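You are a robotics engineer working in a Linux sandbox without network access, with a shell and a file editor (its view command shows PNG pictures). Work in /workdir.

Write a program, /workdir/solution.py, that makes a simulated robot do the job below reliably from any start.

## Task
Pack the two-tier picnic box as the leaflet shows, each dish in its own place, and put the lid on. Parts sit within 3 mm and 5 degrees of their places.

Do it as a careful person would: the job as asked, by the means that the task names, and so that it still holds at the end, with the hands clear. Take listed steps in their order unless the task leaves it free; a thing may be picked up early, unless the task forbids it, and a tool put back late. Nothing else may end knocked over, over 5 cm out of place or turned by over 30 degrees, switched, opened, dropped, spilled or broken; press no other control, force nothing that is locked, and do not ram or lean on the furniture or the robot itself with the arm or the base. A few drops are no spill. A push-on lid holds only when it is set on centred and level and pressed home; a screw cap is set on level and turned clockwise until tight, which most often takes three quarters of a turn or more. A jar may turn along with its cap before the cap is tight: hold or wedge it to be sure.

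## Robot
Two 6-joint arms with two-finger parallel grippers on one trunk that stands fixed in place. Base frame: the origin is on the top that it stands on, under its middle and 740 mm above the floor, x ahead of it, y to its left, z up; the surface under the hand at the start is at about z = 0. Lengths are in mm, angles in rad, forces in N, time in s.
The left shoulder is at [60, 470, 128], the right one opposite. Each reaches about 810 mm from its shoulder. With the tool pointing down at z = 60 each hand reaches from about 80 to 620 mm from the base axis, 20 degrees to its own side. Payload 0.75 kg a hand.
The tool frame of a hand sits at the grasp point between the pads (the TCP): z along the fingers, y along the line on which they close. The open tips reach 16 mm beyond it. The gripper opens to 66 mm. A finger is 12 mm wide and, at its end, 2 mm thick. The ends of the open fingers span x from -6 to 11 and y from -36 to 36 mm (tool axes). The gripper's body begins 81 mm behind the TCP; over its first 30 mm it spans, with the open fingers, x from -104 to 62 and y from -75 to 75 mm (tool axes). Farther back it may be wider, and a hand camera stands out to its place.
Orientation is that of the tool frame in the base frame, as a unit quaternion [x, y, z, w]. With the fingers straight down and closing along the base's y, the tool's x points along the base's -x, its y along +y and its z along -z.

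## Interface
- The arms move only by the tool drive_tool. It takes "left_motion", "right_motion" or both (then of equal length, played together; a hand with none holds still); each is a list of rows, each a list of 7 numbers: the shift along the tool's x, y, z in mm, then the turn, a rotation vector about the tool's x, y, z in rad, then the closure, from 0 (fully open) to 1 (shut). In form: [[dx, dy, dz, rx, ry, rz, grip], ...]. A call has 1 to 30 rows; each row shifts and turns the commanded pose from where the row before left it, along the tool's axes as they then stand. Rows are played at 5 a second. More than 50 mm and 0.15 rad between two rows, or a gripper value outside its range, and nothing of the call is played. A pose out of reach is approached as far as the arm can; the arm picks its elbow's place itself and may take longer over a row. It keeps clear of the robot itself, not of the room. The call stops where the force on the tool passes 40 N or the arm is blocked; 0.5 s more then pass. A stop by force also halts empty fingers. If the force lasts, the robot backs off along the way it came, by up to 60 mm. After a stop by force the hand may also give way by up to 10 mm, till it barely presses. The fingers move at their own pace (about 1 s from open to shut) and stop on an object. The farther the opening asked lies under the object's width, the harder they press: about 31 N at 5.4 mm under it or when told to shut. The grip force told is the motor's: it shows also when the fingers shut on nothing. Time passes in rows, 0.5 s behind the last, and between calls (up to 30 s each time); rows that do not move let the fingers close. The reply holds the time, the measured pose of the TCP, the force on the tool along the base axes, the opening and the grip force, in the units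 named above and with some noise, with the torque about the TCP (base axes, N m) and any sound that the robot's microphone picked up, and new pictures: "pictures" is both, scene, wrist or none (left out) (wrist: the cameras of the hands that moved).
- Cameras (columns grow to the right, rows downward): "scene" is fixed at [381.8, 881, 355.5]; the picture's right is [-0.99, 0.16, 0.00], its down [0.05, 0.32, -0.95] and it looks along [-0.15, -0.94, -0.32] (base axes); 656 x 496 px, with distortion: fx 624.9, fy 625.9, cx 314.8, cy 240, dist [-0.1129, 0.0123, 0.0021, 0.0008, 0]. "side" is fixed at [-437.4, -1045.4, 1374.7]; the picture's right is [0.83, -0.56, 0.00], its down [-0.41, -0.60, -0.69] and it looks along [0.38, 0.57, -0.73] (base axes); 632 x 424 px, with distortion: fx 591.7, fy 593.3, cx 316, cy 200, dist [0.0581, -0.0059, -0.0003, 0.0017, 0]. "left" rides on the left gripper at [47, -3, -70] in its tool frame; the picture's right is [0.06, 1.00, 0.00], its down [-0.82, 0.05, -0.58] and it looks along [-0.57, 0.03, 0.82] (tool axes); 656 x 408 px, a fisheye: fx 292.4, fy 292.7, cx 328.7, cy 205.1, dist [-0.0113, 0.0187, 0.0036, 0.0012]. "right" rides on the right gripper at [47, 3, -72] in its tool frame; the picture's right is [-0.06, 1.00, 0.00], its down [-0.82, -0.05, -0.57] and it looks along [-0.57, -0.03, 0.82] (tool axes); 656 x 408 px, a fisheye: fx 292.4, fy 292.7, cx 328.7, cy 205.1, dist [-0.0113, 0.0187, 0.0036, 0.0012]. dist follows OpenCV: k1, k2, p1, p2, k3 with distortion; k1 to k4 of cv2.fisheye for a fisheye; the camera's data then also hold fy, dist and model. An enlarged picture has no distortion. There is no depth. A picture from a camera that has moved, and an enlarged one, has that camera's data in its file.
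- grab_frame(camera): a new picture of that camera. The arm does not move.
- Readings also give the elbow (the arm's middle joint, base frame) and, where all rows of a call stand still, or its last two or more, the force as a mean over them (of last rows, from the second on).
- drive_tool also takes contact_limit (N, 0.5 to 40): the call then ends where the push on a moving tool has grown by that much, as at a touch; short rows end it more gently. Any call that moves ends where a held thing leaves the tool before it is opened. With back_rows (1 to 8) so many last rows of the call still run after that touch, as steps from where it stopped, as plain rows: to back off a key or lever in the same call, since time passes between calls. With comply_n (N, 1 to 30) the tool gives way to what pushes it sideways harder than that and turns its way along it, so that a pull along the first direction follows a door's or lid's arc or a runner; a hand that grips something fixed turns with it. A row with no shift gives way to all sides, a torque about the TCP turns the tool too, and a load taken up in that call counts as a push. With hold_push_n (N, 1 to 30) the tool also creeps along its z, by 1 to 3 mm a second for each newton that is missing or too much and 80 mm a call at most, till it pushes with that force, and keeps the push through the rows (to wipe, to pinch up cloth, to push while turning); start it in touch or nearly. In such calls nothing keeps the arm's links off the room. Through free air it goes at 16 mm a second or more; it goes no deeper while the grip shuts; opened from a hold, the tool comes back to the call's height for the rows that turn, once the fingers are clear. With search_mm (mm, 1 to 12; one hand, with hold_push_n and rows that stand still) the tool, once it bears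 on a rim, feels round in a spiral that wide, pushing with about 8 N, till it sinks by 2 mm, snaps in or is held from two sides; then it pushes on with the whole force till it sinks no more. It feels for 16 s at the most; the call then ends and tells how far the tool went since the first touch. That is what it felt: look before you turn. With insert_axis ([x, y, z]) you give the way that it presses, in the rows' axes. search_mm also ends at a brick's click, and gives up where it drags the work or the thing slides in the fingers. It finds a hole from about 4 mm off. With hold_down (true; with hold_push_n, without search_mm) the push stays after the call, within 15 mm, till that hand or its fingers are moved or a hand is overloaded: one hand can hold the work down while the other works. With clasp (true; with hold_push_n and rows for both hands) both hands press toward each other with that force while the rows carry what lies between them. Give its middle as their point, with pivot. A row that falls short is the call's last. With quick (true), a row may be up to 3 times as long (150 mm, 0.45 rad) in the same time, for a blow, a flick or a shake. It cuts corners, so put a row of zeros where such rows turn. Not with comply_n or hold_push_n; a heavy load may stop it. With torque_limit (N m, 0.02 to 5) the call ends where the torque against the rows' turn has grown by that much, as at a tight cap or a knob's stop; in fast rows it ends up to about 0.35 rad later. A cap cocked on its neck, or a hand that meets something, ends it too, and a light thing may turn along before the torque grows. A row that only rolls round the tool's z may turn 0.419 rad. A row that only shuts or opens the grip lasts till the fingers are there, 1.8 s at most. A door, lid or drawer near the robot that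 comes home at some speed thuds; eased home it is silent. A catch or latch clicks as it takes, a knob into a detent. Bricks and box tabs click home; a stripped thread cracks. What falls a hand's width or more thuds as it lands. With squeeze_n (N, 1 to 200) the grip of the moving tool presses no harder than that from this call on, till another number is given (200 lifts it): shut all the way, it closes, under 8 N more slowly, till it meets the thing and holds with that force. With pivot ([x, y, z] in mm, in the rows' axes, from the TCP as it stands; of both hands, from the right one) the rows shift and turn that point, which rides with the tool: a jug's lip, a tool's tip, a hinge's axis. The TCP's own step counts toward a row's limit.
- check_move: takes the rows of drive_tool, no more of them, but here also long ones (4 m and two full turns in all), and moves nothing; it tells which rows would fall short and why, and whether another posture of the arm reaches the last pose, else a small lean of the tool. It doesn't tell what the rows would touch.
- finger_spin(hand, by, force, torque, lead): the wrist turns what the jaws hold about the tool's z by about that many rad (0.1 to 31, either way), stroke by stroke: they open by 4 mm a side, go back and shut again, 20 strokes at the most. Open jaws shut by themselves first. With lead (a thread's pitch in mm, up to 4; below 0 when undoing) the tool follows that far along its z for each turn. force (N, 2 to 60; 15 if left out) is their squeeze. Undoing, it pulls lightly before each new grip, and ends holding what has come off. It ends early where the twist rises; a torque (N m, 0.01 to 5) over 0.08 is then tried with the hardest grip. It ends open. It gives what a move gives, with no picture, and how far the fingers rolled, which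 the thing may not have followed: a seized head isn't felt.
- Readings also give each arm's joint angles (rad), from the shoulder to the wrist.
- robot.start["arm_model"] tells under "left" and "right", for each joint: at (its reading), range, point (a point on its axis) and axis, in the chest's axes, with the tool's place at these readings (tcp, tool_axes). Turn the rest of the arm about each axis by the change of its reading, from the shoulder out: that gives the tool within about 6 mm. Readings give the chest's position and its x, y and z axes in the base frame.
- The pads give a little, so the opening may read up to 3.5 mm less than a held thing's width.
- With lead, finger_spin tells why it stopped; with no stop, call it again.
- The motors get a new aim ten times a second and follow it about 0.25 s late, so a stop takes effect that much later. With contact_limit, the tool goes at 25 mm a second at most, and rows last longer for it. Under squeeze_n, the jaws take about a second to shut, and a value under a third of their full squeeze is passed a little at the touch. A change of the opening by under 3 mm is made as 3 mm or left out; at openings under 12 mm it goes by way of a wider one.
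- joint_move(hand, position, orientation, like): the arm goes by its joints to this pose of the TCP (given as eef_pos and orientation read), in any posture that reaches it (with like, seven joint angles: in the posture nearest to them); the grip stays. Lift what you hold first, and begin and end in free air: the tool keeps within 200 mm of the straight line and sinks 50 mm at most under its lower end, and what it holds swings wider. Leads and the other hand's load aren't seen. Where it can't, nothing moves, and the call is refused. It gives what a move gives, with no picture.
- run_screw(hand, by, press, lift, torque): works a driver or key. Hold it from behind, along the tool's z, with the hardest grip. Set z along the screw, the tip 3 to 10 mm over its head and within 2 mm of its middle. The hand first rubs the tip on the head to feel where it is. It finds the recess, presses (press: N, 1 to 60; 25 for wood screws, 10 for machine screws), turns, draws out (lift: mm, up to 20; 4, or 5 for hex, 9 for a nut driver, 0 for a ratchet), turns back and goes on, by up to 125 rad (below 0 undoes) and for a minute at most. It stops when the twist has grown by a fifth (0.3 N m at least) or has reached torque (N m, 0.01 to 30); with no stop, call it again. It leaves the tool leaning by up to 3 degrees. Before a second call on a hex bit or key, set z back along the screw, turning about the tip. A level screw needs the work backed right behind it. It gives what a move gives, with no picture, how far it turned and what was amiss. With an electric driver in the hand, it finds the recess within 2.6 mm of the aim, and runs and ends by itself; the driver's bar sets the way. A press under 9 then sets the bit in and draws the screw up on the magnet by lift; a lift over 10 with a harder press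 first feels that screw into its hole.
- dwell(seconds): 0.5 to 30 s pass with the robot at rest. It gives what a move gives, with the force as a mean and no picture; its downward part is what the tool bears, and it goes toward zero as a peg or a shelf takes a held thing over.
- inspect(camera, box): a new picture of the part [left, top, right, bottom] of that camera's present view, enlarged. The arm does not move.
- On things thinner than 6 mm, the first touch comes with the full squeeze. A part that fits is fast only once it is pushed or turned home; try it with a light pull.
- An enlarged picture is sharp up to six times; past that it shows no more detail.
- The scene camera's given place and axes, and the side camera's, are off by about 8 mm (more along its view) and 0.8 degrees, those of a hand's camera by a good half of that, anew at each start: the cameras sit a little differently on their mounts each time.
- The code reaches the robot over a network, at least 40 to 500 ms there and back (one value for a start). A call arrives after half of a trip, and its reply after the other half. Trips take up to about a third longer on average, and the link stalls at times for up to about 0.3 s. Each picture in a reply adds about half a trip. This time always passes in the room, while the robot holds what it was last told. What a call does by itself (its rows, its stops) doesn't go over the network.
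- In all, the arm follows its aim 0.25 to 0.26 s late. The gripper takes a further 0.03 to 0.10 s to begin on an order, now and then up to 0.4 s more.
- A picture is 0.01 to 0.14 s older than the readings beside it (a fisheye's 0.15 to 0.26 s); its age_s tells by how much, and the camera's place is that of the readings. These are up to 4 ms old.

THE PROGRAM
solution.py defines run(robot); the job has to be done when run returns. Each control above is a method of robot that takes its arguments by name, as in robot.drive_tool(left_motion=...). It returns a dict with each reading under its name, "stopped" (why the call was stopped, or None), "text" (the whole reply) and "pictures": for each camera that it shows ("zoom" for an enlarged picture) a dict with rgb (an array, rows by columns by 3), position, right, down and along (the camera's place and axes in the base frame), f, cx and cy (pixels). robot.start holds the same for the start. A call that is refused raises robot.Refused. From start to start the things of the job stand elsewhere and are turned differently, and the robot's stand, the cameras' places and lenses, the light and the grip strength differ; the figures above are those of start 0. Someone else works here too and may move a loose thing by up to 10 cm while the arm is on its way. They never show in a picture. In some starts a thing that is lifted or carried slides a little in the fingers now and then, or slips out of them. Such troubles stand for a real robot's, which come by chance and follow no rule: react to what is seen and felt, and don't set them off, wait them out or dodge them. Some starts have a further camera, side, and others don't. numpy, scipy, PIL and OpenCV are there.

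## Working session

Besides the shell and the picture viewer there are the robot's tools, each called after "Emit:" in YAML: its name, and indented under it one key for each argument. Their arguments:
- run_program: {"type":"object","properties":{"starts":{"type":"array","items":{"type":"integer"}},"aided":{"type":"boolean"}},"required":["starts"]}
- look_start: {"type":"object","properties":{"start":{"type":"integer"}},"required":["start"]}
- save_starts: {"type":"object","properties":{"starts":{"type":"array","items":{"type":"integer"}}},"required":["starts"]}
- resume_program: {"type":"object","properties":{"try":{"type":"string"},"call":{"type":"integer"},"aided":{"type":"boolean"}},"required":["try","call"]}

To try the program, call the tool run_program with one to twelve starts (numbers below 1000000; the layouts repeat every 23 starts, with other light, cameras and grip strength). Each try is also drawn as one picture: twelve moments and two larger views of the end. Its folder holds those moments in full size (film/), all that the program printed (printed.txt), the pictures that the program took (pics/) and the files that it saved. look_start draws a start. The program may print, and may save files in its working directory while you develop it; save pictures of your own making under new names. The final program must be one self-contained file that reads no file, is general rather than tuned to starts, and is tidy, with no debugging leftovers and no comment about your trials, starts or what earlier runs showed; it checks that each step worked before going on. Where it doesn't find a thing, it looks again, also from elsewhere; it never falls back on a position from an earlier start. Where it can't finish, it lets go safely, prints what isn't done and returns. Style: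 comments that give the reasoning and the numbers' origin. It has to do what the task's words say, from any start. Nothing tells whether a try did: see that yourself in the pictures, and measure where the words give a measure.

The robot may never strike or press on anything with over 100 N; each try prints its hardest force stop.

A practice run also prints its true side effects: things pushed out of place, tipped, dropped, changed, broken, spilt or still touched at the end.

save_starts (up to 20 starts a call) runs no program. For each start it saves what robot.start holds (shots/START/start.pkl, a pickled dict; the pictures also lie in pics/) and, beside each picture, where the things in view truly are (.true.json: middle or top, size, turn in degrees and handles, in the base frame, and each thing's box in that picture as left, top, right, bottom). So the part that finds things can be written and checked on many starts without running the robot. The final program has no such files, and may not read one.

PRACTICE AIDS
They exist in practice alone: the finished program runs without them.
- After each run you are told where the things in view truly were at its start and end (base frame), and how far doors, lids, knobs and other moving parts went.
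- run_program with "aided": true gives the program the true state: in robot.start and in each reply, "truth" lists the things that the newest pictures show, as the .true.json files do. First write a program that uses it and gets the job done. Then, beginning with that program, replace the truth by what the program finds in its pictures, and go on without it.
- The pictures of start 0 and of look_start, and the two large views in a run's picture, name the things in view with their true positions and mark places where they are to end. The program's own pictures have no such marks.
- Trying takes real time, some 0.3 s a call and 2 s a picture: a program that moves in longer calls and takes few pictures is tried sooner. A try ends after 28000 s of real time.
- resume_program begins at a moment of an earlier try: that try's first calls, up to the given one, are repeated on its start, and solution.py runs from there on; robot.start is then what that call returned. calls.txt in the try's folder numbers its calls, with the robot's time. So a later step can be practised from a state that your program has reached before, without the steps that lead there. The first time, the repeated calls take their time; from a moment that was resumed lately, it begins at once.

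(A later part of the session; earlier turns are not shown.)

```bash
cd /workdir && sed -n 520,1010p solution.py
```

```text
        rise = profile[:, 4:] - profile[:, :-4]
        offsets = offsets[2:-2]
        # Of two edges that are alike, the nearer is the likelier.
        best = np.argmax((rise * (1 - 0.4 * (offsets / reach) ** 2))[:, 1:-1], 1) + 1
        each = np.arange(len(best))
        for _ in range(2):
            best = np.clip(best + np.argmax(rise[each[:, None], best[:, None] + (-1, 0, 1)], 1) - 1,
                           1, len(offsets) - 2)
        before, peak, after = (rise[each, best + k] for k in (-1, 0, 1))
        vertex = 0.5 * (before - after) / np.minimum(before - 2 * peak + after, -1e-6)
        found = expected + (offsets[best] + 0.5 * np.clip(vertex, -1, 1))[:, None] * normal
        in_view = view.sees(expected)
        return found, normal, in_view, in_view & view.sees(found) & (peak > self.step)


def rectangle(length, width, z, cue, step, inward=1):
    """A level rectangle with points 4 mm apart, which leave out its corners."""
    points, along, upward = [], [], []
    for axis, size, other in ((0, length, width), (1, width, length)):
        for side in (-1, 1):
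            for place in np.arange(-size / 2 + 3, size / 2 - 2.9, 4):
                points.append(np.eye(3)[axis] * place + np.eye(3)[1 - axis] * side * other / 2 + (0, 0, z))
                along.append(np.eye(3)[axis])
                upward.append(-np.eye(3)[1 - axis] * side * inward)
    return Edges(points, along, upward, cue, step)


def arc(radius, z, centre, angles):
    """Points on a level circle, its direction there, and the way to its middle."""
    out = np.stack([np.cos(angles), np.sin(angles), 0 * angles], 1)
    return out * radius + (*centre, z), np.cross((0, 0, 1), out), -out


def circle(radius, z, cue, step, centre=(0, 0), count=48):
    return Edges(*arc(radius, z, centre, np.linspace(0, 2 * np.pi, count, endpoint=False)), cue, step)


def line(start, end, upward, cue, step, spacing=3):
    count = int(np.linalg.norm(np.subtract(end, start)) / spacing) + 1
    return Edges(np.linspace(start, end, count), unit(np.subtract(end, start)), upward, cue, step)


def slab(eye, size, bottom, cue, step):
    """The outline of a block: the edges between a face that shows and one that does not."""
    half = np.array(size) / 2
    middle = np.array([0, 0, bottom + half[2]])
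    edges = []
    for axis, a, b in ((0, 1, 2), (1, 2, 0), (2, 0, 1)):
        for side_a in (-1, 1):
            for side_b in (-1, 1):
                if (side_a * (eye - middle)[a] > half[a]) != (side_b * (eye - middle)[b] > half[b]):
                    out = side_a * np.eye(3)[a] + side_b * np.eye(3)[b]
                    run = np.eye(3)[axis] * (half[axis] - 1)
                    # Short edges get their points closer together, so that they count.
                    edges.append(line(middle + out * half - run, middle + out * half + run, -out,
                                      cue, step, np.clip(half[axis] / 10, 1, 4)))
    return edges


@dataclass
class Fit:
    pose: np.ndarray
    count: int          # edge points that agree with the pose
    share: float        # of those in view
    covariance: np.ndarray  # of the pose, along and about the thing's axes


BLOOM = 0.3     # pixels by which blur makes bright parts look larger
# How far a guess may be off, along and about a thing's own axes.
ON_A_LEVEL = (20, 20, 0.4, 1e-3, 1e-3, 0.3)
ANYHOW = (20, 20, 20, 0.3, 0.3, 0.3)


def fit(views, model, guess, doubt, slack=5.0):
    """Refine a thing's pose until its edges lie on those in the pictures.

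    model(eye) lists the edges as seen from a point of the thing's frame. They
    are sought within slack mm at first, and then ever more narrowly.
    """
    T, doubt = guess, np.r_[doubt, BLOOM]     # how much bloom there truly is, is a seventh unknown
    sizes = [0.01] * 3 + [1e-4] * 3
    nudges = [pose(d[:3], d[3:]) for d in np.diag(sizes)]
    for narrowing in (1, 0.65, 0.4, 0.25, 0.15, 0.1):
        sets = []
        for view in views:
            eye = apply(inv(T), view.pose[:3, 3])
            for edges in model(eye):
                pixels_per_mm = view.focal[0] / np.linalg.norm(edges.points - eye, axis=1).mean()
                reach = max(slack * narrowing * pixels_per_mm, 2.5 * view.grain)
                each = np.ones(len(edges.points))
                sets.append((view, edges.points, *edges.find(view, T, reach), each * reach, each * view.grain))
        in_view, usable, reach, grain = (np.concatenate([s[k] for s in sets]) for k in (4, 5, 6, 7))

        def misses(T):
            return np.concatenate([np.sum((found - view.pixels(apply(T, points))) * normal, 1)
                                   for view, points, found, normal, *_ in sets]) + BLOOM

        miss = misses(T)
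        slopes = np.stack([(miss - misses(T @ nudge)) / size for nudge, size in zip(nudges, sizes)]
                          + [np.ones(len(miss))], 1)
        so_far, step = np.r_[twist(inv(guess) @ T), 0], np.zeros(7)
        for divisor in (1, 2, 3, 3):
            scale = np.maximum(reach / divisor, 1.5 * grain)
            weight = usable / (1 + ((miss - slopes @ step) / scale) ** 2) ** 2 / grain ** 2
            normal_matrix = slopes.T @ (slopes * weight[:, None]) + np.diag(doubt ** -2)
            step = np.linalg.solve(normal_matrix, slopes.T @ (weight * miss) - so_far / doubt ** 2)
        T = T @ pose(step[:3], step[3:6])
    count = int(np.sum(usable & (np.abs(miss - slopes @ step) < 0.52 * reach)))
    return Fit(T, count, count / max(in_view.sum(), 1), inv(normal_matrix)[:6, :6])


def search(view, kind, z, centre, half, count=1, step=2.0):
    """The likeliest poses of a thing that stands on the level z, best first.

    kind.pattern(mean) scores all places at once, from 0 to 1. mean(cue, points)
    gives it the cue's mean over these points of the thing's top.
    """
    border, size = int(kind.radius / step) + 9, 2 * int(half / step) + 1
    ticks = step * (np.arange(size + 2 * border) - border - size // 2)
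    x, y = np.meshgrid(centre[0] + ticks, centre[1] + ticks, indexing="ij")
    pixels = view.pixels(np.stack([x, y, np.full_like(x, z + kind.top)], -1))
    seen = view.sees(pixels)
    plans = {}

    def mean(cue, points, yaw):
        if cue not in plans:
            plans[cue] = np.float32([view.sample(view.cue(cue), pixels) * seen, seen])
        total = np.zeros((2, size, size), np.float32)
        for i, j in np.rint(points @ spin(yaw)[:2, :2].T / step).astype(int) + border:
            total += plans[cue][:, i:i + size, j:j + size]
        return np.where(total[1] > len(points) / 2, total[0] / np.maximum(total[1], 1), np.nan)

    scores = np.nan_to_num([kind.pattern(lambda cue, points: mean(cue, points, yaw)) for yaw in kind.yaws])
    score, turn = np.max(scores, 0), np.argmax(scores, 0)
    x, y = x[border:-border, border:-border], y[border:-border, border:-border]
    places = []
    while len(places) < count and score.max() > kind.least_score:
        i = np.unravel_index(score.argmax(), score.shape)
        places.append(flat(x[i], y[i], z, kind.yaws[turn[i]]))
        score[np.hypot(x - x[i], y - y[i]) < 24] = 0
    return places


def find(view, kind, z, centre, half, count=2):
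    """The fits of all such things that show near a place on the level z."""
    fits = [fit([view], kind.edges, guess, ON_A_LEVEL) for guess in search(view, kind, z, centre, half, count=count)]
    return [found for found in fits if kind.accepts(found)]


def ring(inner, outer, centre=(0, 0), count=40):
    """Points spread evenly over a ring, each a golden angle on from the last."""
    radius, angle = np.sqrt(np.linspace(inner ** 2, outer ** 2, count)), 2.39996 * np.arange(count)
    return np.stack([radius * np.cos(angle), radius * np.sin(angle)], 1) + centre


def patch(u, v, half_u, half_v, counts=(3, 3)):
    return np.array([(u + a, v + b) for a in np.linspace(-half_u, half_u, counts[0])
                     for b in np.linspace(-half_v, half_v, counts[1])])


def frame(size, outside):
    """Points round a rectangle, this far outside it."""
    return rectangle(size[0] + 2 * outside, size[1] + 2 * outside, 0, None, None).points[::4, :2]

# ---------------------------------------------------------------------------
# Colour cues
# ---------------------------------------------------------------------------

def ramp(value, low, high):
    return np.clip((value - low) / (high - low), 0, 1)


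def hue(r, g, b):
    """In degrees: red is 0, yellow 60 and green 120."""
    return np.degrees(np.arctan2(np.sqrt(3) * (g - b), 2 * r - g - b))


def saturation(r, g, b):
    high = np.maximum(np.maximum(r, g), b)
    return (high - np.minimum(np.minimum(r, g), b)) / (high + 8)


def shade(least_hue, most_hue, least_saturation):
    """A cue that is 1 on these hues and falls to 0 within 8 degrees, or as the colour pales."""
    def cue(r, g, b):
        h = hue(r, g, b)
        return (ramp(h, least_hue - 8, least_hue) * ramp(h, most_hue + 8, most_hue)
                * ramp(saturation(r, g, b), least_saturation / 2, least_saturation))
    return cue


def redness(r, g, b):
    return r - (g + b) / 2


def greenness(r, g, b):
    return g - (r + b) / 2


def goldness(r, g, b):
    return g - b


def yellowness(r, g, b):
    return (r + g) / 2 - b


def brightness(r, g, b):
    return (r + g) / 2


def darkness(r, g, b):
    return -g


def blackness(r, g, b):
    return -r


is_orange, is_gold = shade(19, 34, 0.35), shade(40, 62, 0.12)
is_bean_green, is_green = shade(85, 105, 0.45), shade(85, 135, 0.18)


def is_red(r, g, b):
    return shade(-8, 8, 0.2)(r, g, b) * ramp(r - g, 12, 30)


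def is_maroon(r, g, b):
    return shade(-15, 5, 0.28)(r, g, b) * ramp(saturation(r, g, b), 0.72, 0.6) * ramp(r, 200, 165)


def is_pale(r, g, b):
    return ramp(r, 140, 180) * ramp(np.abs(r - g), 35, 20)


# ---------------------------------------------------------------------------
# The things. Each has its origin in the middle of its underside and its length
# along x. Sizes were measured in enlarged pictures.
# ---------------------------------------------------------------------------

INNER = (186.0, 146.0)
OUTER = (196.0, 156.0)
FOOT = 6    # how deep the red tier and the lid sink into the tier below


class Kind:
    """What the program knows of a kind of thing.

    body lists upright columns that enclose it: x, y, half length, half width,
    a radius by which that rectangle is grown, and the height.
    """
    yaws = [0.0]        # turns under which it is sought
    least_score = 0.3   # of its pattern
    least_share = 0.7   # of its edge points in view that have to be found
    least_count = 15
    # How it is held: the turns that leave it the same, the width between the
    # pads, the squeeze, the tips' depths under its top, and the tool's leans.
    turns = np.array([0, 180]) * DEG
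    spots = [(0, 0)]
    squeeze = 200       # no limit
    level = 0           # the height at which it waits
    number = 1
    play = (4, 4, 4, 0.04, 0.04, 0.02)      # how far it may have shifted in the fingers
    is_round = is_cover = False

    def accepts(self, found):
        return found.share >= self.least_share and found.count >= self.least_count

    def locate(self, view, guess):
        """Its fit in a close view in which it should stand at about the guess, or None."""
        fits = [fit([view], self.edges, self.like(T, guess), ON_A_LEVEL)
                for T in search(view, self, guess[2, 3], guess[:2, 3], 20)]
        fits = [found for found in fits if self.accepts(found)]
        # Reflections can spoil its pattern; then nearly all its edges have to tell.
        found = fit([view], self.edges, guess, ON_A_LEVEL)
        if found.share > 0.8 and self.accepts(found):
            fits.append(found)
        return max(fits, key=lambda found: found.count, default=None)

    def like(self, T, other):
        """Its pose T, turned by one of its symmetries to be most like the other pose."""
        return min((T @ spin(turn) for turn in self.turns), key=lambda S: abs(wrap(yaw_of(S) - yaw_of(other))))

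    def angle_between(self, T, other):
        """The angle between two of its poses, apart from what its symmetry allows."""
        error = twist(inv(other) @ self.like(T, other))[3:]
        return np.linalg.norm(error[:2] if self.is_round else error)

    def highest_corner(self, T, goal):
        """How far it stands above its goal at most, when at T."""
        return apply(inv(goal) @ T, self.corners()[::2])[:, 2].max()

    def corners(self):
        """The corners of a block that encloses it; every second one is on its underside."""
        body = np.array(self.body, float)
        half = np.max(np.abs(body[:, :2]) + body[:, 2:4] + body[:, 4:5], 0)
        return np.array([(x, y, z) for x in (-half[0], half[0]) for y in (-half[1], half[1])
                         for z in (0, body[:, 5].max())])


class Dish(Kind):
    turns = np.arange(-180, 180, 7.5) * DEG
    is_round = True
    leans = np.arange(-10, 31, 5) * DEG
    squeeze = 4         # well under the 7 N that dent soft food
    # One picture cannot tell a squeezed dish's height from its place along the pads.
    # Its weight draws it down, so that is the way in which it is taken to slide.
    play = (1e-3, 1, 4, 0.01, 0.03, 0.003)
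    squash = (1, 1, 1)  # its size between the pads over its own size

    def held_edges(self, eye):
        edges = self.edges(eye)
        for each in edges:
            each.points *= self.squash
        return edges


class Spot(Kind):
    """Where the shut fingers touch something."""
    turns, width = Dish.turns, 0


class Tier(Kind):
    radius = 126
    yaws = np.arange(-180, 0, 4) * DEG
    least_share = 0.8
    width, depths, leans = 5, [34], [0]
    spots = [(0, -75.5), (0, 75.5)]     # the middles of the long walls
    is_cover = True

    def __init__(self, name, floor, top, red_inside):
        self.name, self.floor, self.top, self.red_inside = name, floor, top, red_inside
        self.body = [wall for side in (-1, 1)
                     for wall in ((side * 95.5, 0, 2.5, 78, 0, top), (0, side * 75.5, 98, 2.5, 0, top))]

    def hide_in(self, view, T):
        """Mark what those of its walls cover that the camera sees from outside."""
        eye = apply(inv(T), view.pose[:3, 3])
        for x, y, half_x, half_y, _, top in self.body:
            if eye[0] * x + eye[1] * y > x * x + y * y:
                # Piece by piece, since a whole wall bends too much in the fisheye.
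                piece = np.array([half if half < 5 else half / 4 for half in (half_x, half_y)])
                for u, v in (x, y) + np.linspace(-1, 1, 4)[:, None] * ((half_x, half_y) - piece):
                    view.cover(apply(T @ shift(u, v), list(product(*np.outer(piece, (-1, 1)), (0, top)))), 2)

    def pattern(self, mean):
        if self.red_inside:
            return mean(is_red, frame(INNER, -4)) - mean(is_red, frame(INNER, 3))
        return mean(is_red, frame(INNER, 2.5)) - mean(is_red, frame(INNER, -5))

    def edges(self, eye):
        # The rim's inner edge always parts red from black. A black outside is lost in reflections.
        if self.red_inside:
            return [rectangle(*INNER, self.top, redness, 12)]
        # At a grazing angle a lacquered wall mirrors the table, so the eye counts as nearer to the middle.
        return ([rectangle(*np.subtract(INNER, 0.6), self.top, redness, 12, -1)]
                + slab(eye * (0.88, 0.88, 1), (*np.subtract(OUTER, 0.3), self.top - FOOT), FOOT, redness, 12))


class Cup(Dish):
    top, radius = 34, 26
    least_score, least_share, least_count = 0.12, 0.65, 26
    body = [(0, 0, 0, 0, radius, top)]
    width, depths, squash = 52, [10, 13, 16], (1.03, 0.97, 1)

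    def __init__(self, name, filling, cue, fill=(24.3, 26)):
        self.name, self.filling, self.cue = name, filling, cue
        self.fill = fill    # the radius and the height of the filling's edge

    def pattern(self, mean):
        if self.filling is is_pale:     # as pale as the table may be, so the green cup has to tell
            return mean(is_pale, ring(0, 20)) * np.sqrt(mean(is_green, ring(23, 27)))
        return mean(self.filling, ring(0, 22)) * (1 - mean(self.filling, ring(27, 34))) ** 2

    def edges(self, eye):
        """The filling's outline: its own edge, or the rim where that hides it."""
        edges = circle(*self.fill, self.cue, 10)
        at_rim = edges.points + (eye - edges.points) * (self.top - self.fill[1]) / (eye[2] - self.fill[1])
        hidden = np.hypot(at_rim[:, 0], at_rim[:, 1]) > 25.6
        edges.points[hidden] = circle(25.6, self.top, None, None).points[hidden]
        return [edges]


class Roll(Dish):
    name, top, radius = "sushi roll", 28, 18
    least_score, least_share = 0.06, 0.4
    body = [(0, 0, 0, 0, radius, top)]
    width, depths, squash = 36, [8, 11, 14], (1.04, 0.9, 1.04)
    level, number = 4, 4    # they wait on the tray

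    def pattern(self, mean):
        rice = mean(brightness, ring(11, 15))
        white = ramp(rice, 110, 160) * ramp(mean(saturation, ring(11, 15)), 0.25, 0.15)
        filling = (ramp(mean(yellowness, ring(0, 8)) - mean(yellowness, ring(11, 15)), 0, 40)
                   * ramp(mean(is_green, ring(0, 9)), 0, 0.06))
        # From above, the thin nori is nearly lost in the glare of rice and tray, so it counts little.
        return white * filling * ramp(1 - mean(brightness, ring(16.5, 19)) / rice, -0.15, 0.3)

    def edges(self, eye):
        return [circle(16.7, self.top, brightness, 10)]


def outline_of(profile, eye):
    """The two corners of a convex profile at which it turns away from the eye, in the profile's plane."""
    sight, to_middle = profile - eye, profile.mean(0) - eye
    angle = np.arctan2(to_middle[0] * sight[:, 1] - to_middle[1] * sight[:, 0], sight @ to_middle)
    return profile[[angle.argmin(), angle.argmax()]]


class Barrel(Dish):
    name, top, radius = "rice barrel", 31, 26
    yaws = np.arange(-90, 90, 7.5) * DEG
    least_score, least_share = 0.15, 0.5
    body = [(0, 0, 18, 8, 8, top)]
    width, depths, turns, squash = 32, [14, 17], Kind.turns, (1, 0.9, 1)
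    level, number, is_round = 4, 3, False
    band = 9        # half the width of the strip of nori
    axis = 16.5     # the height of that strip's middle

    def __init__(self):
        # The cross-section is a square with well-rounded corners.
        angle = np.linspace(0, 2 * np.pi, 240, endpoint=False)
        out = np.stack([np.cos(angle), np.sin(angle)], 1)
        self.profile = out / np.linalg.norm(out, 3.55, axis=1, keepdims=True) * (16.8, 16) + (0, self.axis)

    def pattern(self, mean):
        nori = np.max([mean(brightness, patch(0, v, 7, 4)) for v in (-9, 0, 9)], 0)
        rice = np.min([mean(brightness, patch(u, v, 3.5, 4)) for u in (-17, 17) for v in (-6, 6)], 0)
        coloured = mean(saturation, patch(0, 0, 20, 9, (5, 3)))
        return ramp(1 - nori / rice, 0, 0.8) * ramp(coloured, 0.3, 0.2) * ramp(rice, 110, 160)

    def band_edges(self, eye, every=2):
        profile = self.profile[::every]
        tangent = unit(np.roll(profile, -1, 0) - np.roll(profile, 1, 0))
        outward = tangent[:, ::-1] * (1, -1)
        facing = np.sum(unit(eye[1:] - profile) * outward, 1) > 0.3
        # The nori is 0.8 mm thick, so on the eye's side it meets the rice that much lower.
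        rims = {side: profile - 0.8 * outward * (side * eye[0] > self.band) for side in (-1, 1)}
        return [Edges(np.insert(rim[facing], 0, side * self.band, 1), np.insert(tangent[facing], 0, 0, 1),
                      (side, 0, 0), brightness, 2 * every) for side, rim in rims.items()]

    def edges(self, eye):
        edges = self.band_edges(eye, 6)
        # The nori's outline shows on the white tray, that of the rice on the black floor.
        for y, z in outline_of(self.profile, eye[1:]):
            out = np.array([0, y, z - self.axis])
            edges.append(line((-8, y, z), (8, y, z), out, brightness, 12, 2))
            rice = np.array([0, y, z]) - unit(out)
            edges += [line(rice + (side * 11.5, 0, 0), rice + (side * 15.5, 0, 0), -out, brightness, 25, 2)
                      for side in (-1, 1)]
        return edges

    def end_grasp(self, lean):
        """The tool's pose, in the barrel's frame, that holds it by its ends, 8 mm behind the tips."""
        return shift(z=self.axis) @ hand(np.pi / 2, lean) @ shift(-PAD_X, 0, -8)


class Divider(Kind):
    top, thickness = 38, 4
    yaws = np.arange(-180, 0, 2) * DEG
    least_score, least_share = 0.25, 0.6
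    width, depths, leans = thickness, [15], np.array([0, 10, 20]) * DEG
    level = 6               # in the rack
    play = (4, 1, 3, 0.01, 0.05, 0.01)
    # The first is beside the notch, and clear of the divider that crosses there.
    # The others, like the leans, are for when the robot's mast is in the way.
    spots = [(-24, 0), (-46, 0), (-68, 0)]

    def __init__(self, name, length, colour, cue, notch):
        self.name, self.length, self.colour, self.cue = name, length, colour, cue
        self.notch = notch  # 1 if that is in its upper half, -1 if in its lower, 0 if it has none
        self.radius = length / 2
        self.body = [(0, 0, length / 2, self.thickness / 2, 0, self.top)]

    def pattern(self, mean):
        end = self.length / 2
        along = [mean(self.colour, patch(u, 0, half, 0, (8, 1)))
                 for u, half in ((9 - end, 7), (0, end - 20), (end - 9, 7))]
        past = [mean(self.colour, patch(u, 0, 4, 0, (4, 1))) for u in (-end - 7, end + 7)]
        beside = [mean(self.colour, patch(0, v, end, 0, (16, 1))) for v in (-5, 5)]
        return np.prod(along, 0) * (1 - np.min(past, 0)) * (1 - 0.5 * np.max(past, 0)) * (1 - 0.8 * np.min(beside, 0))

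    def edges(self, eye):
        return slab(eye, (self.length, self.thickness, self.top), 0, self.cue, 8)

    def top_edges(self, eye):
        return [line((1 - self.radius, y, self.top), (self.radius - 1, y, self.top), (0, -y, 0), self.cue, 8, 4)
                for y in (-self.thickness / 2, self.thickness / 2)]

    def ends(self, eye):
        return [line((x, -1, self.top), (x, 1, self.top), (-x, 0, 0), self.cue, 15, 0.5)
```

```bash
cd /workdir && sed -n 1010,1500p solution.py
```

```text
        return [line((x, -1, self.top), (x, 1, self.top), (-x, 0, 0), self.cue, 15, 0.5)
                for x in (-self.length / 2, self.length / 2)]

    def locate(self, view, guess):
        # The hand sees it end-on. A side that lies in shade has no outline then, but the top shows the better.
        found = max((fit([view], model, guess, (1e-3, 20, 1e-3, 1e-5, 1e-5, 0.3))
                     for model in (self.edges, self.top_edges)), key=lambda found: found.share)
        # Only the far end tells where it stands lengthwise.
        by_end = fit([view], self.ends, found.pose, (20, 1e-3, 1e-3, 1e-5, 1e-5, 1e-5), slack=10)
        if by_end.count >= 3:
            found.pose = by_end.pose
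        return found if self.accepts(found) else None


class Fallen(Divider):
    """A divider that lies on its face. Its frame has toppled with it."""
    width = Divider.top     # it is held by its long edges
    yaws = np.arange(-90, 90, 3) * DEG
    # The rack's rails and a divider that stands match up to half of its outline.
    least_count, least_share, sure_share = 40, 0.5, 0.68

    def __init__(self, divider):
        vars(self).update(vars(divider))

    def pattern(self, mean):
        return (mean(self.colour, patch(0, 0, self.radius - 6, 14, (12, 3)))
                * (1 - mean(self.colour, frame((self.length, self.top), 6))) ** 2)

    def guesses(self, view, height, centre):
        """How it may lie with its middle at about this height: flat, or propped on either edge."""
        return [T @ pose((0, 0, self.top), (roll * DEG, 0, 0)) @ shift(z=-self.top / 2)
                for T in search(view, self, height - self.top, centre, 200) for roll in (90, 55, 125)]

    def locate(self, view, guess):
        found = fit([view], self.edges, guess, (4, 2, 4, 0.02, 0.03, 0.02), slack=4)
        return found if self.accepts(found) else None

    def right_way_up(self, view, T, stood):
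        """The pose T or its reverse, whichever has the notch where it shows.

        If it has none, its upper edge is the one that fell farther from where it stood.
        """
        def notch_shows(T):
            rows = [np.insert(patch(x, self.top / 2 + 10 * self.notch, 1, 5), 1, 0, 1) for x in (-7, 0, 7)]
            left, middle, right = (view.colour_at(apply(T, row)) for row in rows)
            return np.linalg.norm(middle - (left + right) / 2)

        return max(T, T @ pose((0, 0, self.top), (0, np.pi, 0)),
                   key=notch_shows if self.notch else lambda T: -apart(T, stood))

    def edge_grasp(self, side, end, heading):
        """The tool's pose that holds it near this end, coming from this side, with the tips not quite through."""
        return (pose((end * (self.radius - 18), 0, self.top / 2), (-side * np.pi / 2, 0, 0)) @ hand(heading)
                @ shift(-PAD_X, 0, 1.5 - FINGER_SECTIONS[0, 0]))


class Lid(Kind):
    name, top, radius = "lid", 18, 126
    yaws = np.arange(-180, 0, 3) * DEG
    least_score, least_share = 0.13, 0.6
    body = [(0, 0, 98, 78, 0, top), (0, 0, 22, 5, 0, 42)]
    width, depths, leans = 10, [-5], np.arange(0, 21, 5) * DEG     # held by its handle, down to 5 mm over the plate
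    is_cover = True
    flowers = [(-51, 31.2), (51, -31.2)]

    def pattern(self, mean):
        score = 1
        for centre in self.flowers:
            petals = mean(brightness, ring(8, 17, centre))
            score = (score * np.sqrt(ramp(1 - mean(brightness, ring(24, 30, centre)) / petals, 0, 0.6))
                     * np.sqrt(ramp(mean(redness, ring(0, 5, centre)) - mean(redness, ring(8, 17, centre)), 0, 60)))
        return score * ramp(mean(saturation, frame(OUTER, -10)), 0.3, 0.2)

    def edges(self, eye):
        edges = slab(eye, (*OUTER, self.top - FOOT), FOOT, blackness, 10)
        for centre, first in zip(self.flowers, (0, 180)):
            petals = [arc(8.6, self.top, centre + 12 * np.array([np.cos(angle), np.sin(angle)]),
                          angle + np.linspace(-70, 70, 7) * DEG) for angle in (first + 72 * np.arange(5)) * DEG]
            edges += [Edges(*np.concatenate(petals, 1), yellowness, 15),
                      circle(5.3, self.top, darkness, 10, centre=centre, count=16)]
        return edges


BLACK, RED = Tier("black tier", 5, 52, True), Tier("red tier", 11, 58, False)
LONG_GOLD = Divider("long gold divider", 185, is_gold, goldness, 1)
SHORT_GOLD = Divider("short gold divider", 145, is_gold, goldness, -1)
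GREEN = Divider("green divider", 185, is_green, greenness, 0)
POTATO = Cup("potato salad cup", is_pale, lambda r, g, b: r - 0.8 * g)
CARROT = Cup("carrot salad cup", is_orange, lambda r, g, b: r - b)
BLACK_BEAN = Cup("black bean cup", is_maroon, darkness, (25.2, 29.6))
GREEN_BEAN = Cup("green bean cup", is_bean_green, lambda r, g, b: g - r)
ROLL, BARREL, LID, SPOT = Roll(), Barrel(), Lid(), Spot()

# ---------------------------------------------------------------------------
# Calibration
# ---------------------------------------------------------------------------

CAMERA_IN_TOOL = (47, 0, -72)


def aim_camera(target, heading, distance, dip, lean=0.0, cant=0.0):
    """The tool's pose that has the camera this far from the target, looking down by dip."""
    T = hand(heading, lean, cant)
    sight = np.array([np.cos(heading) * np.cos(dip), np.sin(heading) * np.cos(dip), -np.sin(dip)])
    return shift(*(np.array(target) - distance * sight - apply(T, CAMERA_IN_TOOL))) @ T


# Heading (toward the other arm), distance, dip, lean and cant of the views. The
# turns and leans are what tells the joints' errors apart.
CALIBRATION_VIEWS = [(0, 210, 62, 0, 0), (-25, 190, 58, 5, 15), (45, 170, 60, 0, -10),
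                     (90, 200, 58, 15, 0), (130, 210, 58, 0, -15), (90, 170, 70, -8, 12),
                     (60, 250, 48, 25, 0), (30, 190, 72, -10, 10)]
# How far off the joints' zeros (rad) and the camera's mount (mm, rad) tend to be:
# the 2 to 6 degrees by which the tool is misread come from the wrist.
CALIBRATION_DOUBT = np.array([0.02, 0.01, 0.01, 0.05, 0.05, 0.05, 4, 4, 7, 0.008, 0.008, 0.008])


def solve_calibration(arms, sightings):
    """Fit the arms' errors so that all sightings (arm, view, fit) show the tier in one place.

    Returns that place, each arm's errors, and by how many standard deviations each sighting disagrees.
    """
    # Edges are found to about 0.3 pixels; 0.2 mm and 0.5 mrad stay unexplained in any case.
    floor = np.diag([0.2] * 3 + [5e-4] * 3) ** 2
    weights = [np.linalg.cholesky(inv(0.3 ** 2 * f.covariance + floor)).T for _, _, f in sightings]
    in_camera = [inv(view.pose) @ f.pose for _, view, f in sightings]

    def unpack(x):
        errors = x[3:].reshape(len(arms), -1) * CALIBRATION_DOUBT
        return flat(x[0], x[1], 0, x[2]), {arm: (e[:6], pose(e[6:9], e[9:])) for arm, e in zip(arms, errors)}

    def misses(x):
        tier, errors = unpack(x)
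        return np.concatenate([x[3:]] + [
            weight @ twist(inv(arm.true_camera(view.q, view.stated, *errors[arm]) @ seen) @ tier)
            for (arm, view, _), weight, seen in zip(sightings, weights, in_camera)])

    first = sightings[0][2].pose
    solution = least_squares(misses, np.r_[first[:2, 3], yaw_of(first), np.zeros(12 * len(arms))],
                             x_scale="jac", max_nfev=30)
    return *unpack(solution.x), np.sqrt(np.mean(solution.fun[12 * len(arms):].reshape(-1, 6) ** 2, 1))


def sight_tier(arm, tier):
    """Picture the empty black tier, at about this pose, from several sides; returns the sightings."""
    sightings, centre = [], tier[:2, 3]
    for heading, distance, dip, lean, cant in CALIBRATION_VIEWS:
        T = aim_camera((*centre, BLACK.top), -arm.sign * heading * DEG, distance, dip * DEG,
                       lean * DEG, -arm.sign * cant * DEG)
        if arm.joints_for(T) is None:
            continue
        with suppress(Trouble):
            arm.move(T, rest=2)
            view = arm.look()
            found = max((fit([view], BLACK.edges, BLACK.like(guess, tier), ANYHOW, slack=15)
                         for guess in search(view, BLACK, 0, centre, 140) + [tier]), key=lambda found: found.count)
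            if found.count > 70 and found.share > 0.85:
                sightings.append((arm, view, found))
                tier = levelled(found.pose, 0)
                # Until it is calibrated, a camera misplaces things by up to 40 mm.
                if np.linalg.norm(tier[:2, 3] - centre) > 50:
                    centre = tier[:2, 3]
    return sightings

# ---------------------------------------------------------------------------
# Choosing a grasp
# ---------------------------------------------------------------------------

# The robot's mast and the arms' feet, as columns in the base frame.
FOOT_PLATE = 115    # the radius of the plate on which an arm stands, a finger's breadth over the table
ROBOT_BODY = [(0, 0, 0, 0, 58, 45)] + [
    (60, side * 470, 0, 0, radius, top) for side in (-1, 1) for radius, top in ((FOOT_PLATE, 32), (75, 190))]
# The leaflet stands this far behind the box's middle and leans back by this much.
LEAFLET_BEHIND, LEAFLET_LEAN, LEAFLET_HALF_WIDTH = 150, 25 * DEG, 260


def hand_points(opening):
    """Points that outline the fingers and the gripper's body, in the tool's frame."""
    heights = np.r_[np.arange(16, -30, -2.5), np.arange(-30, -61, -6)]
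    low, high, thick = (np.interp(-heights, -FINGER_SECTIONS[:, 0], FINGER_SECTIONS[:, k]) for k in (1, 2, 3))
    finger = [np.stack([x, side * (opening / 2 + y), heights], 1)
              for side in (-1, 1) for x in (low, (low + high) / 2, high) for y in (0 * thick, thick)]
    rail = [(x, y, -70) for x in (-25, 25) for y in np.linspace(-80, 80, 9)]
    body = [(x, y, z) for y in (-25, 0, 25)
            for x, z in ((45, -200), (50, -155), (62, -110), (62, -70), (-104, -81), (-125, -105), (-125, -155))]
    return np.vstack([*finger, rail, body])


def gaps_to(points, T, body):
    """How far these points are from the columns of a body that stands at T."""
    x, y, z = np.moveaxis(apply(inv(T), points), -1, 0)
    gaps = []
    for cx, cy, half_x, half_y, radius, top in body:
        dx, dy, dz = np.abs(x - cx) - half_x, np.abs(y - cy) - half_y, z - top
        beside = np.hypot(np.maximum(dx, 0), np.maximum(dy, 0)) + np.minimum(np.maximum(dx, dy), 0) - radius
        gaps.append(np.hypot(np.maximum(beside, 0), np.maximum(dz, 0)) + np.minimum(np.maximum(beside, dz), 0))
    return np.min(gaps, 0)


@dataclass
class Site:
    """Where a thing is taken from or put, and what stands round it as (kind, pose)."""
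    pose: np.ndarray
    around: list
    lift: float         # how far the thing has to rise there to be clear of all that
    leaflet_x: float

    def clearances(self, tools, opening):
        """For each pose of the tool, the least gap to anything but the thing itself, and whether it will do.

        All obstacles are upright, so the way straight down to there is no tighter.
        """
        points = np.array([apply(T, hand_points(opening)) for T in tools])
        leaflet = ((self.leaflet_x - points[..., 0]) * np.cos(LEAFLET_LEAN) + points[..., 2] * np.sin(LEAFLET_LEAN)
                   - 10)    # its place is known no better than this
        gaps = [np.maximum(leaflet, np.abs(points[..., 1]) - LEAFLET_HALF_WIDTH),
                gaps_to(points, np.eye(4), ROBOT_BODY)]
        near = [(kind, gaps_to(points, T, kind.body)) for kind, T in self.around
                if apart(T, self.pose) < kind.radius + 200]
        # If need be, a finger wedges in beside a dish and pushes that aside by a centimetre.
        firm = gaps + [gap + 10 * isinstance(kind, Dish) for kind, gap in near]
        return np.min(gaps + [gap for _, gap in near], (0, 2)), np.min(firm, (0, 2)) > -1

    def best_turn(self, arm, kind, grasp, wanted):
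        """The cost, the thing's pose and the gap for the best way round to hold it here.

        wanted is the gap that counts as comfortable.
        """
        poses = [self.pose @ spin(turn) for turn in kind.turns]
        poses = [T for T in poses if abs(arm.roll(T @ grasp)) < 2.6
                 and arm.stretch(shift(z=self.lift) @ T @ grasp) < REACH - 4]
        if not poses:
            return np.inf, None, None
        tools = [T @ grasp for T in poses]
        gaps, will_do = self.clearances(tools, kind.width)
        # A tight gap costs most; then a wrist rolled far, and an arm folded tight or stretched.
        costs = [12 * np.exp(-3 * gap / wanted) + (arm.roll(T) / 1.5) ** 2
                 + (max(260 - arm.stretch(T), 0) / 70) ** 2 + (max(arm.stretch(T) - 560, 0) / 30) ** 2
                 for T, gap in zip(tools, gaps)]
        for i in np.argsort(costs):
            if will_do[i] and arm.joints_for(tools[i]) is not None:
                return costs[i], poses[i], gaps[i]
        return np.inf, None, None


@dataclass
class Plan:
    cost: float
    grasp: np.ndarray       # the tool's pose in the thing's frame
    start: np.ndarray       # the thing's poses, turned so that the grasp suits them
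    goal: np.ndarray
    openings: list          # of the fingers there
    lifts: list             # how far the thing has to rise there to be clear
    is_nudge: bool = False  # a dish that is nearly in its place is not lifted out


def plan_carry(arm, kind, start, goal):
    """The grasp that leaves the fingers most room at both sites."""
    plans = []
    for spot in kind.spots:
        for lean in kind.leans:
            for depth in kind.depths:
                # The pads' middle line meets the spot halfway down the part that they hold.
                tips = shift(spot[0] + np.tan(lean) * abs(depth) / 2, spot[1], kind.top - depth)
                grasp = tips @ hand(0, lean) @ shift(-PAD_X, 0, -FINGER_SECTIONS[0, 0])
                costs, poses, gaps = zip(goal.best_turn(arm, kind, grasp, 6), start.best_turn(arm, kind, grasp, 12))
                if np.isfinite(sum(costs)):
                    # The fingers open by half of the room that they have.
                    openings = [kind.width + np.clip(gap, 4 if gap > -1 else 0, 18) for gap in gaps[::-1]]
                    # An upright, deep grasp near the thing's middle holds it best.
                    cost = sum(costs) + (lean / 0.35) ** 2 + 0.2 * (max(kind.depths) - depth) + 0.04 * abs(spot[0])
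                    plans.append(Plan(cost, grasp, *poses[::-1], openings, [start.lift, goal.lift]))
    for plan in sorted(plans, key=lambda plan: plan.cost):
        if not arm.meets_body(plan.start @ plan.grasp):
            return plan
    raise Trouble(f"the {arm.side} arm has no grasp that takes it to its place")

# ---------------------------------------------------------------------------
# Packing
# ---------------------------------------------------------------------------

BOX_AHEAD = (340, 0)    # about where the bottom tier stands, in front of the robot
# Where the hand cameras hover to survey the table, for each arm. The first
# ones cover where the things usually wait; the others are for looking again.
SURVEY = {"right": [(185, 0), (135, -280), (290, -340), (370, -260), (300, -470), (240, -140), (90, -110), (420, -380)],
          "left": [(360, 290), (150, 260), (240, 140), (410, 190), (350, 450), (70, 200)]}
# Heading (toward the other arm), distance, dip and lean of the views of a spot. The first is from
# straight above, with the fingers out of the way; the others are for looking again.
SURVEY_VIEWS = [(0, 340, 90, -15), (50, 270, 75, -5), (-30, 270, 70, 0)]
# Further to the right in the box than this, the left arm cannot get its fingers down.
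LEFT_ARM_UP_TO = 40
# The hand's leans while it rolls a barrel: as far either way as keeps its body off the table.
ROLLING_LEANS = np.linspace(-25, 45, 7) * DEG
UPRIGHT = np.cos(25 * DEG)      # a divider that leans further than this has fallen
# How far a dish may be seen from its place, in mm, at the first and at the last try. Of the 3 mm
# allowed, the cameras' error takes up to 1; packing may be lenient in the end, since a check follows.
WHEN_PACKING, WHEN_CHECKING, ANYWHERE_NEAR = (1.3, 4), (1.7, 2.7), (5, 12)


class Packer:
    """What is known of the table, and the steps of the job."""

    def __init__(self, robot):
        self.arms = self.left, self.right = Arm(robot, "left"), Arm(robot, "right")
        self.kinds = {self.left: [BARREL, ROLL, LID],
                      self.right: [LONG_GOLD, SHORT_GOLD, GREEN, POTATO, CARROT, BLACK_BEAN, GREEN_BEAN, RED]}
        self.tier, self.box = BLACK, flat(*BOX_AHEAD, 0, -np.pi / 2)     # the top tier and its pose
        self.first_box = self.box       # where the bottom tier stood before it was touched
        self.packed = []    # (kind, pose in the top tier's frame)
        self.loose = []     # (kind, pose), as last seen
        self.stock = []     # the same, as first seen
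        self.grasps = 0
        self.top = BLACK.top
        self.to_pack = [kind for kinds in self.kinds.values() for kind in kinds for _ in range(kind.number)]

    def other(self, arm):
        return self.left if arm is self.right else self.right

    @property
    def rim(self):
        return self.box[2, 3] + self.tier.top

    @property
    def safe_height(self):
        """Where an empty hand clears everything, by 25 mm."""
        return max(self.top, RED.top) + 16 + 25

    def in_box(self, T):
        return np.all(np.abs(apply(inv(self.box), T[:3, 3])[:2]) < np.array(INNER) / 2)

    def park_pose(self, arm):
        return shift(230, arm.sign * 400, 280) @ hand(0)

    def park(self, arm):
        if apart(arm.tool, self.park_pose(arm)) > 40:
            arm.travel(self.park_pose(arm), self.safe_height)

    # -- looking --------------------------------------------------------------

    def calibrate(self):
        """Find the bottom tier and, by it, the errors of both arms."""
        for arm in self.arms:
            arm.synchronise(self.park_pose(arm))
        for _ in range(3):
            sightings = []
            for arm in self.arms:
                sightings += sight_tier(arm, self.box)
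                self.park(arm)
            # Four views leave an arm's twelve errors doubly determined.
            while all(sum(each is arm for each, *_ in sightings) >= 4 for arm in self.arms):
                box, errors, disagreement = solve_calibration(self.arms, sightings)
                if disagreement.max() < 4:
                    self.box = self.first_box = box
                    for arm in self.arms:
                        arm.offsets, arm.mount = errors[arm]
                    return
                del sightings[disagreement.argmax()]
            if sightings:
                self.box = levelled(sightings[-1][2].pose, 0)
        raise Trouble("the black tier is not to be seen well enough")

    def take_stock(self):
        """Note where the things wait; each is an obstacle while another is taken."""
        for arm in self.arms:
            self.look_for(arm, self.kinds[arm])
        self.stock = list(self.loose)
        # The camera that will watch the dividers go in measures the tier while that is still untouched.
        with suppress(Trouble):     # the calibration's measure does nearly as well
            self.park(self.right)
            self.post(self.left, LONG_GOLD)
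            self.first_box = self.box

    def look_for(self, arm, kinds, first=()):
        """Survey the table, beginning with the given spots, until no thing of these kinds is missing."""
        for sight, spot in [*product(SURVEY_VIEWS, first), *product(SURVEY_VIEWS, SURVEY[arm.side])]:
            if any(map(self.missing, kinds)):
                with suppress(Trouble):     # some views are out of reach
                    self.survey(arm, kinds, spot, sight)

    def hover(self, arm, spot, heading, distance, dip, lean):
        """A view of the table round a spot."""
        self.park(self.other(arm))
        T = aim_camera((*spot, 0), -arm.sign * heading * DEG, distance, dip * DEG, lean * DEG)
        arm.travel(arm.within_reach(raised(T, self.safe_height)), self.safe_height)
        if np.all(arm.gains == 1):
            arm.gains = arm.look().grey_gains()
        return arm.look()

    def survey(self, arm, kinds, spot, sight):
        """Note the things of these kinds that show on the table round a spot."""
        view = self.hover(arm, spot, *sight)
        view.cover(apply(self.box, self.tier.corners()))
        for kind in filter(self.missing, kinds):
            if kind is SHORT_GOLD and self.missing(LONG_GOLD):
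                continue    # a part of the long divider would pass for it
            fits = find(view, kind, kind.level, np.add(spot, (30, 0)), 220, count=kind.number + 2)
            for found in sorted(fits, key=lambda found: -found.share):
                if self.missing(kind) and all(apart(found.pose, T) > 30 for _, T in self.loose):
                    self.loose.append((kind, found.pose))

    def missing(self, kind):
        return self.to_pack.count(kind) > sum(k is kind for k, _ in self.loose)

    def forget(self, kind, T):
        self.loose = [(k, S) for k, S in self.loose if k is not kind or (kind.number > 1 and apart(S, T) > 25)]

    def remember(self, kind, T):
        self.forget(kind, T)
        self.loose.append((kind, T))

    def refit_box(self, view):
        """The top tier's pose as this view has it."""
        found = fit([view], self.tier.edges, self.box, (3, 3, 1, 0.004, 0.004, 0.02))
        if found.count < 8 or found.share < 0.5:    # a held cup can hide most of the rim
            raise Trouble(f"the {self.tier.name} is not where it was")
        return found.pose

    def sight(self, arm, kind, guess):
        """The pose of a thing that should be below the open hand, at about the guess."""
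        view = arm.look()
        if self.in_box(guess) and not kind.is_cover:
            self.box = self.refit_box(view)
            self.tier.hide_in(view, self.box)
        found = kind.locate(view, guess)
        if found is None:
            raise Trouble("it is not where it was")
        return found.pose

    def look_into_box(self, arm, aside):
        """A view of the box from above, in which it is found again even if someone has moved it."""
        self.park(self.other(arm))
        T = aim_camera((*self.box[:2, 3], self.rim), -arm.sign * 55 * DEG, 245, 65 * DEG, 6 * DEG)
        arm.travel(arm.within_reach(shift(y=arm.sign * aside) @ T), self.safe_height)
        view = arm.look()
        for found in find(view, self.tier, self.box[2, 3], self.box[:2, 3], 120, count=1):
            if apart(found.pose, self.box) > 20:
                self.first_box = self.tier.like(levelled(found.pose, 0), self.box)
            self.box = self.tier.like(found.pose, self.box)
        return view

    def is_stray(self, kind, T):
        """Whether a thing has room at T in the box; if not, walls or packed things have passed for it."""
        core = apply(T, np.insert(patch(0, 0, *0.6 * kind.corners()[-1, :2], (10, 10)), 2, 0, 1))
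        return (all(self.in_box(shift(*point)) for point in core)
                and all(gaps_to(core, self.box @ S, k.body).min() > 0 for k, S in self.packed))

    def seek(self, arm, kind, place, last):
        """The pose of an unpacked thing of this kind; last, if given, is where one was lost from sight."""
        fallen = None
        if last is not None:
            self.forget(kind, last)
            fallen = self.find_fallen(arm, Fallen(kind), last) if isinstance(kind, Divider) else None
            if fallen is not None and fallen.share > Fallen.sure_share:
                return fallen.pose
            # The fingers hide the box's ends in the first views, so each hand then looks at the end on its side.
            for aside, eye in product((0, 55), (arm, self.other(arm))):
                view = self.look_into_box(eye, aside)
                level = self.box[2, 3] + max(place[2, 3], self.tier.floor)
                self.tier.hide_in(view, self.box)
                for found in find(view, kind, level, self.box[:2, 3], 90, count=8):
                    if self.is_stray(kind, found.pose):
                        return found.pose
        self.look_for(arm, [kind], [] if last is None else [last[:2, 3] - (30, 0)])
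        known = [T for k, T in self.loose if k is kind]
        if known:
            return min(known, key=lambda T: apart(T, self.box))
        if fallen is None:
            raise Trouble("it is not to be seen")
        return fallen.pose      # a poor fit will do, since the divider stands nowhere

    # -- taking and leaving -----------------------------------------------------

    def site(self, kind, T):
        around = [(self.tier, self.box)] + [(k, self.box @ S) for k, S in self.packed]
        around += [(k, S) for k, S in self.loose if k is not kind or apart(S, T) > 25]
        lift = self.rim + 10 - T[2, 3] if self.in_box(T) else 40
        return Site(T, around, lift, self.first_box[0, 3] + LEAFLET_BEHIND)

    def choose(self, arm, kind, where, goal):
        """An arm and its plan for carrying a thing, or None. The other arm steps in where this one cannot."""
        for each in arm, self.other(arm):
            with suppress(Trouble):
                return each, plan_carry(each, kind, self.site(kind, where), self.site(kind, goal))
        return None

    def draw_from_wall(self, kind, T):
        """Draw a dish that has dropped against a wall to where it has more room."""
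        ways = np.array([spin(angle)[:3, 0] for angle in np.arange(0, 360, 15) * DEG])
        room = np.min([gaps_to(T[:3, 3] + 12 * ways, S, k.body) for k, S in self.site(kind, T).around], 0)
        self.drag(kind, T[:3, 3] + (0, 0, kind.top), 18 * ways[room.argmax()])
```

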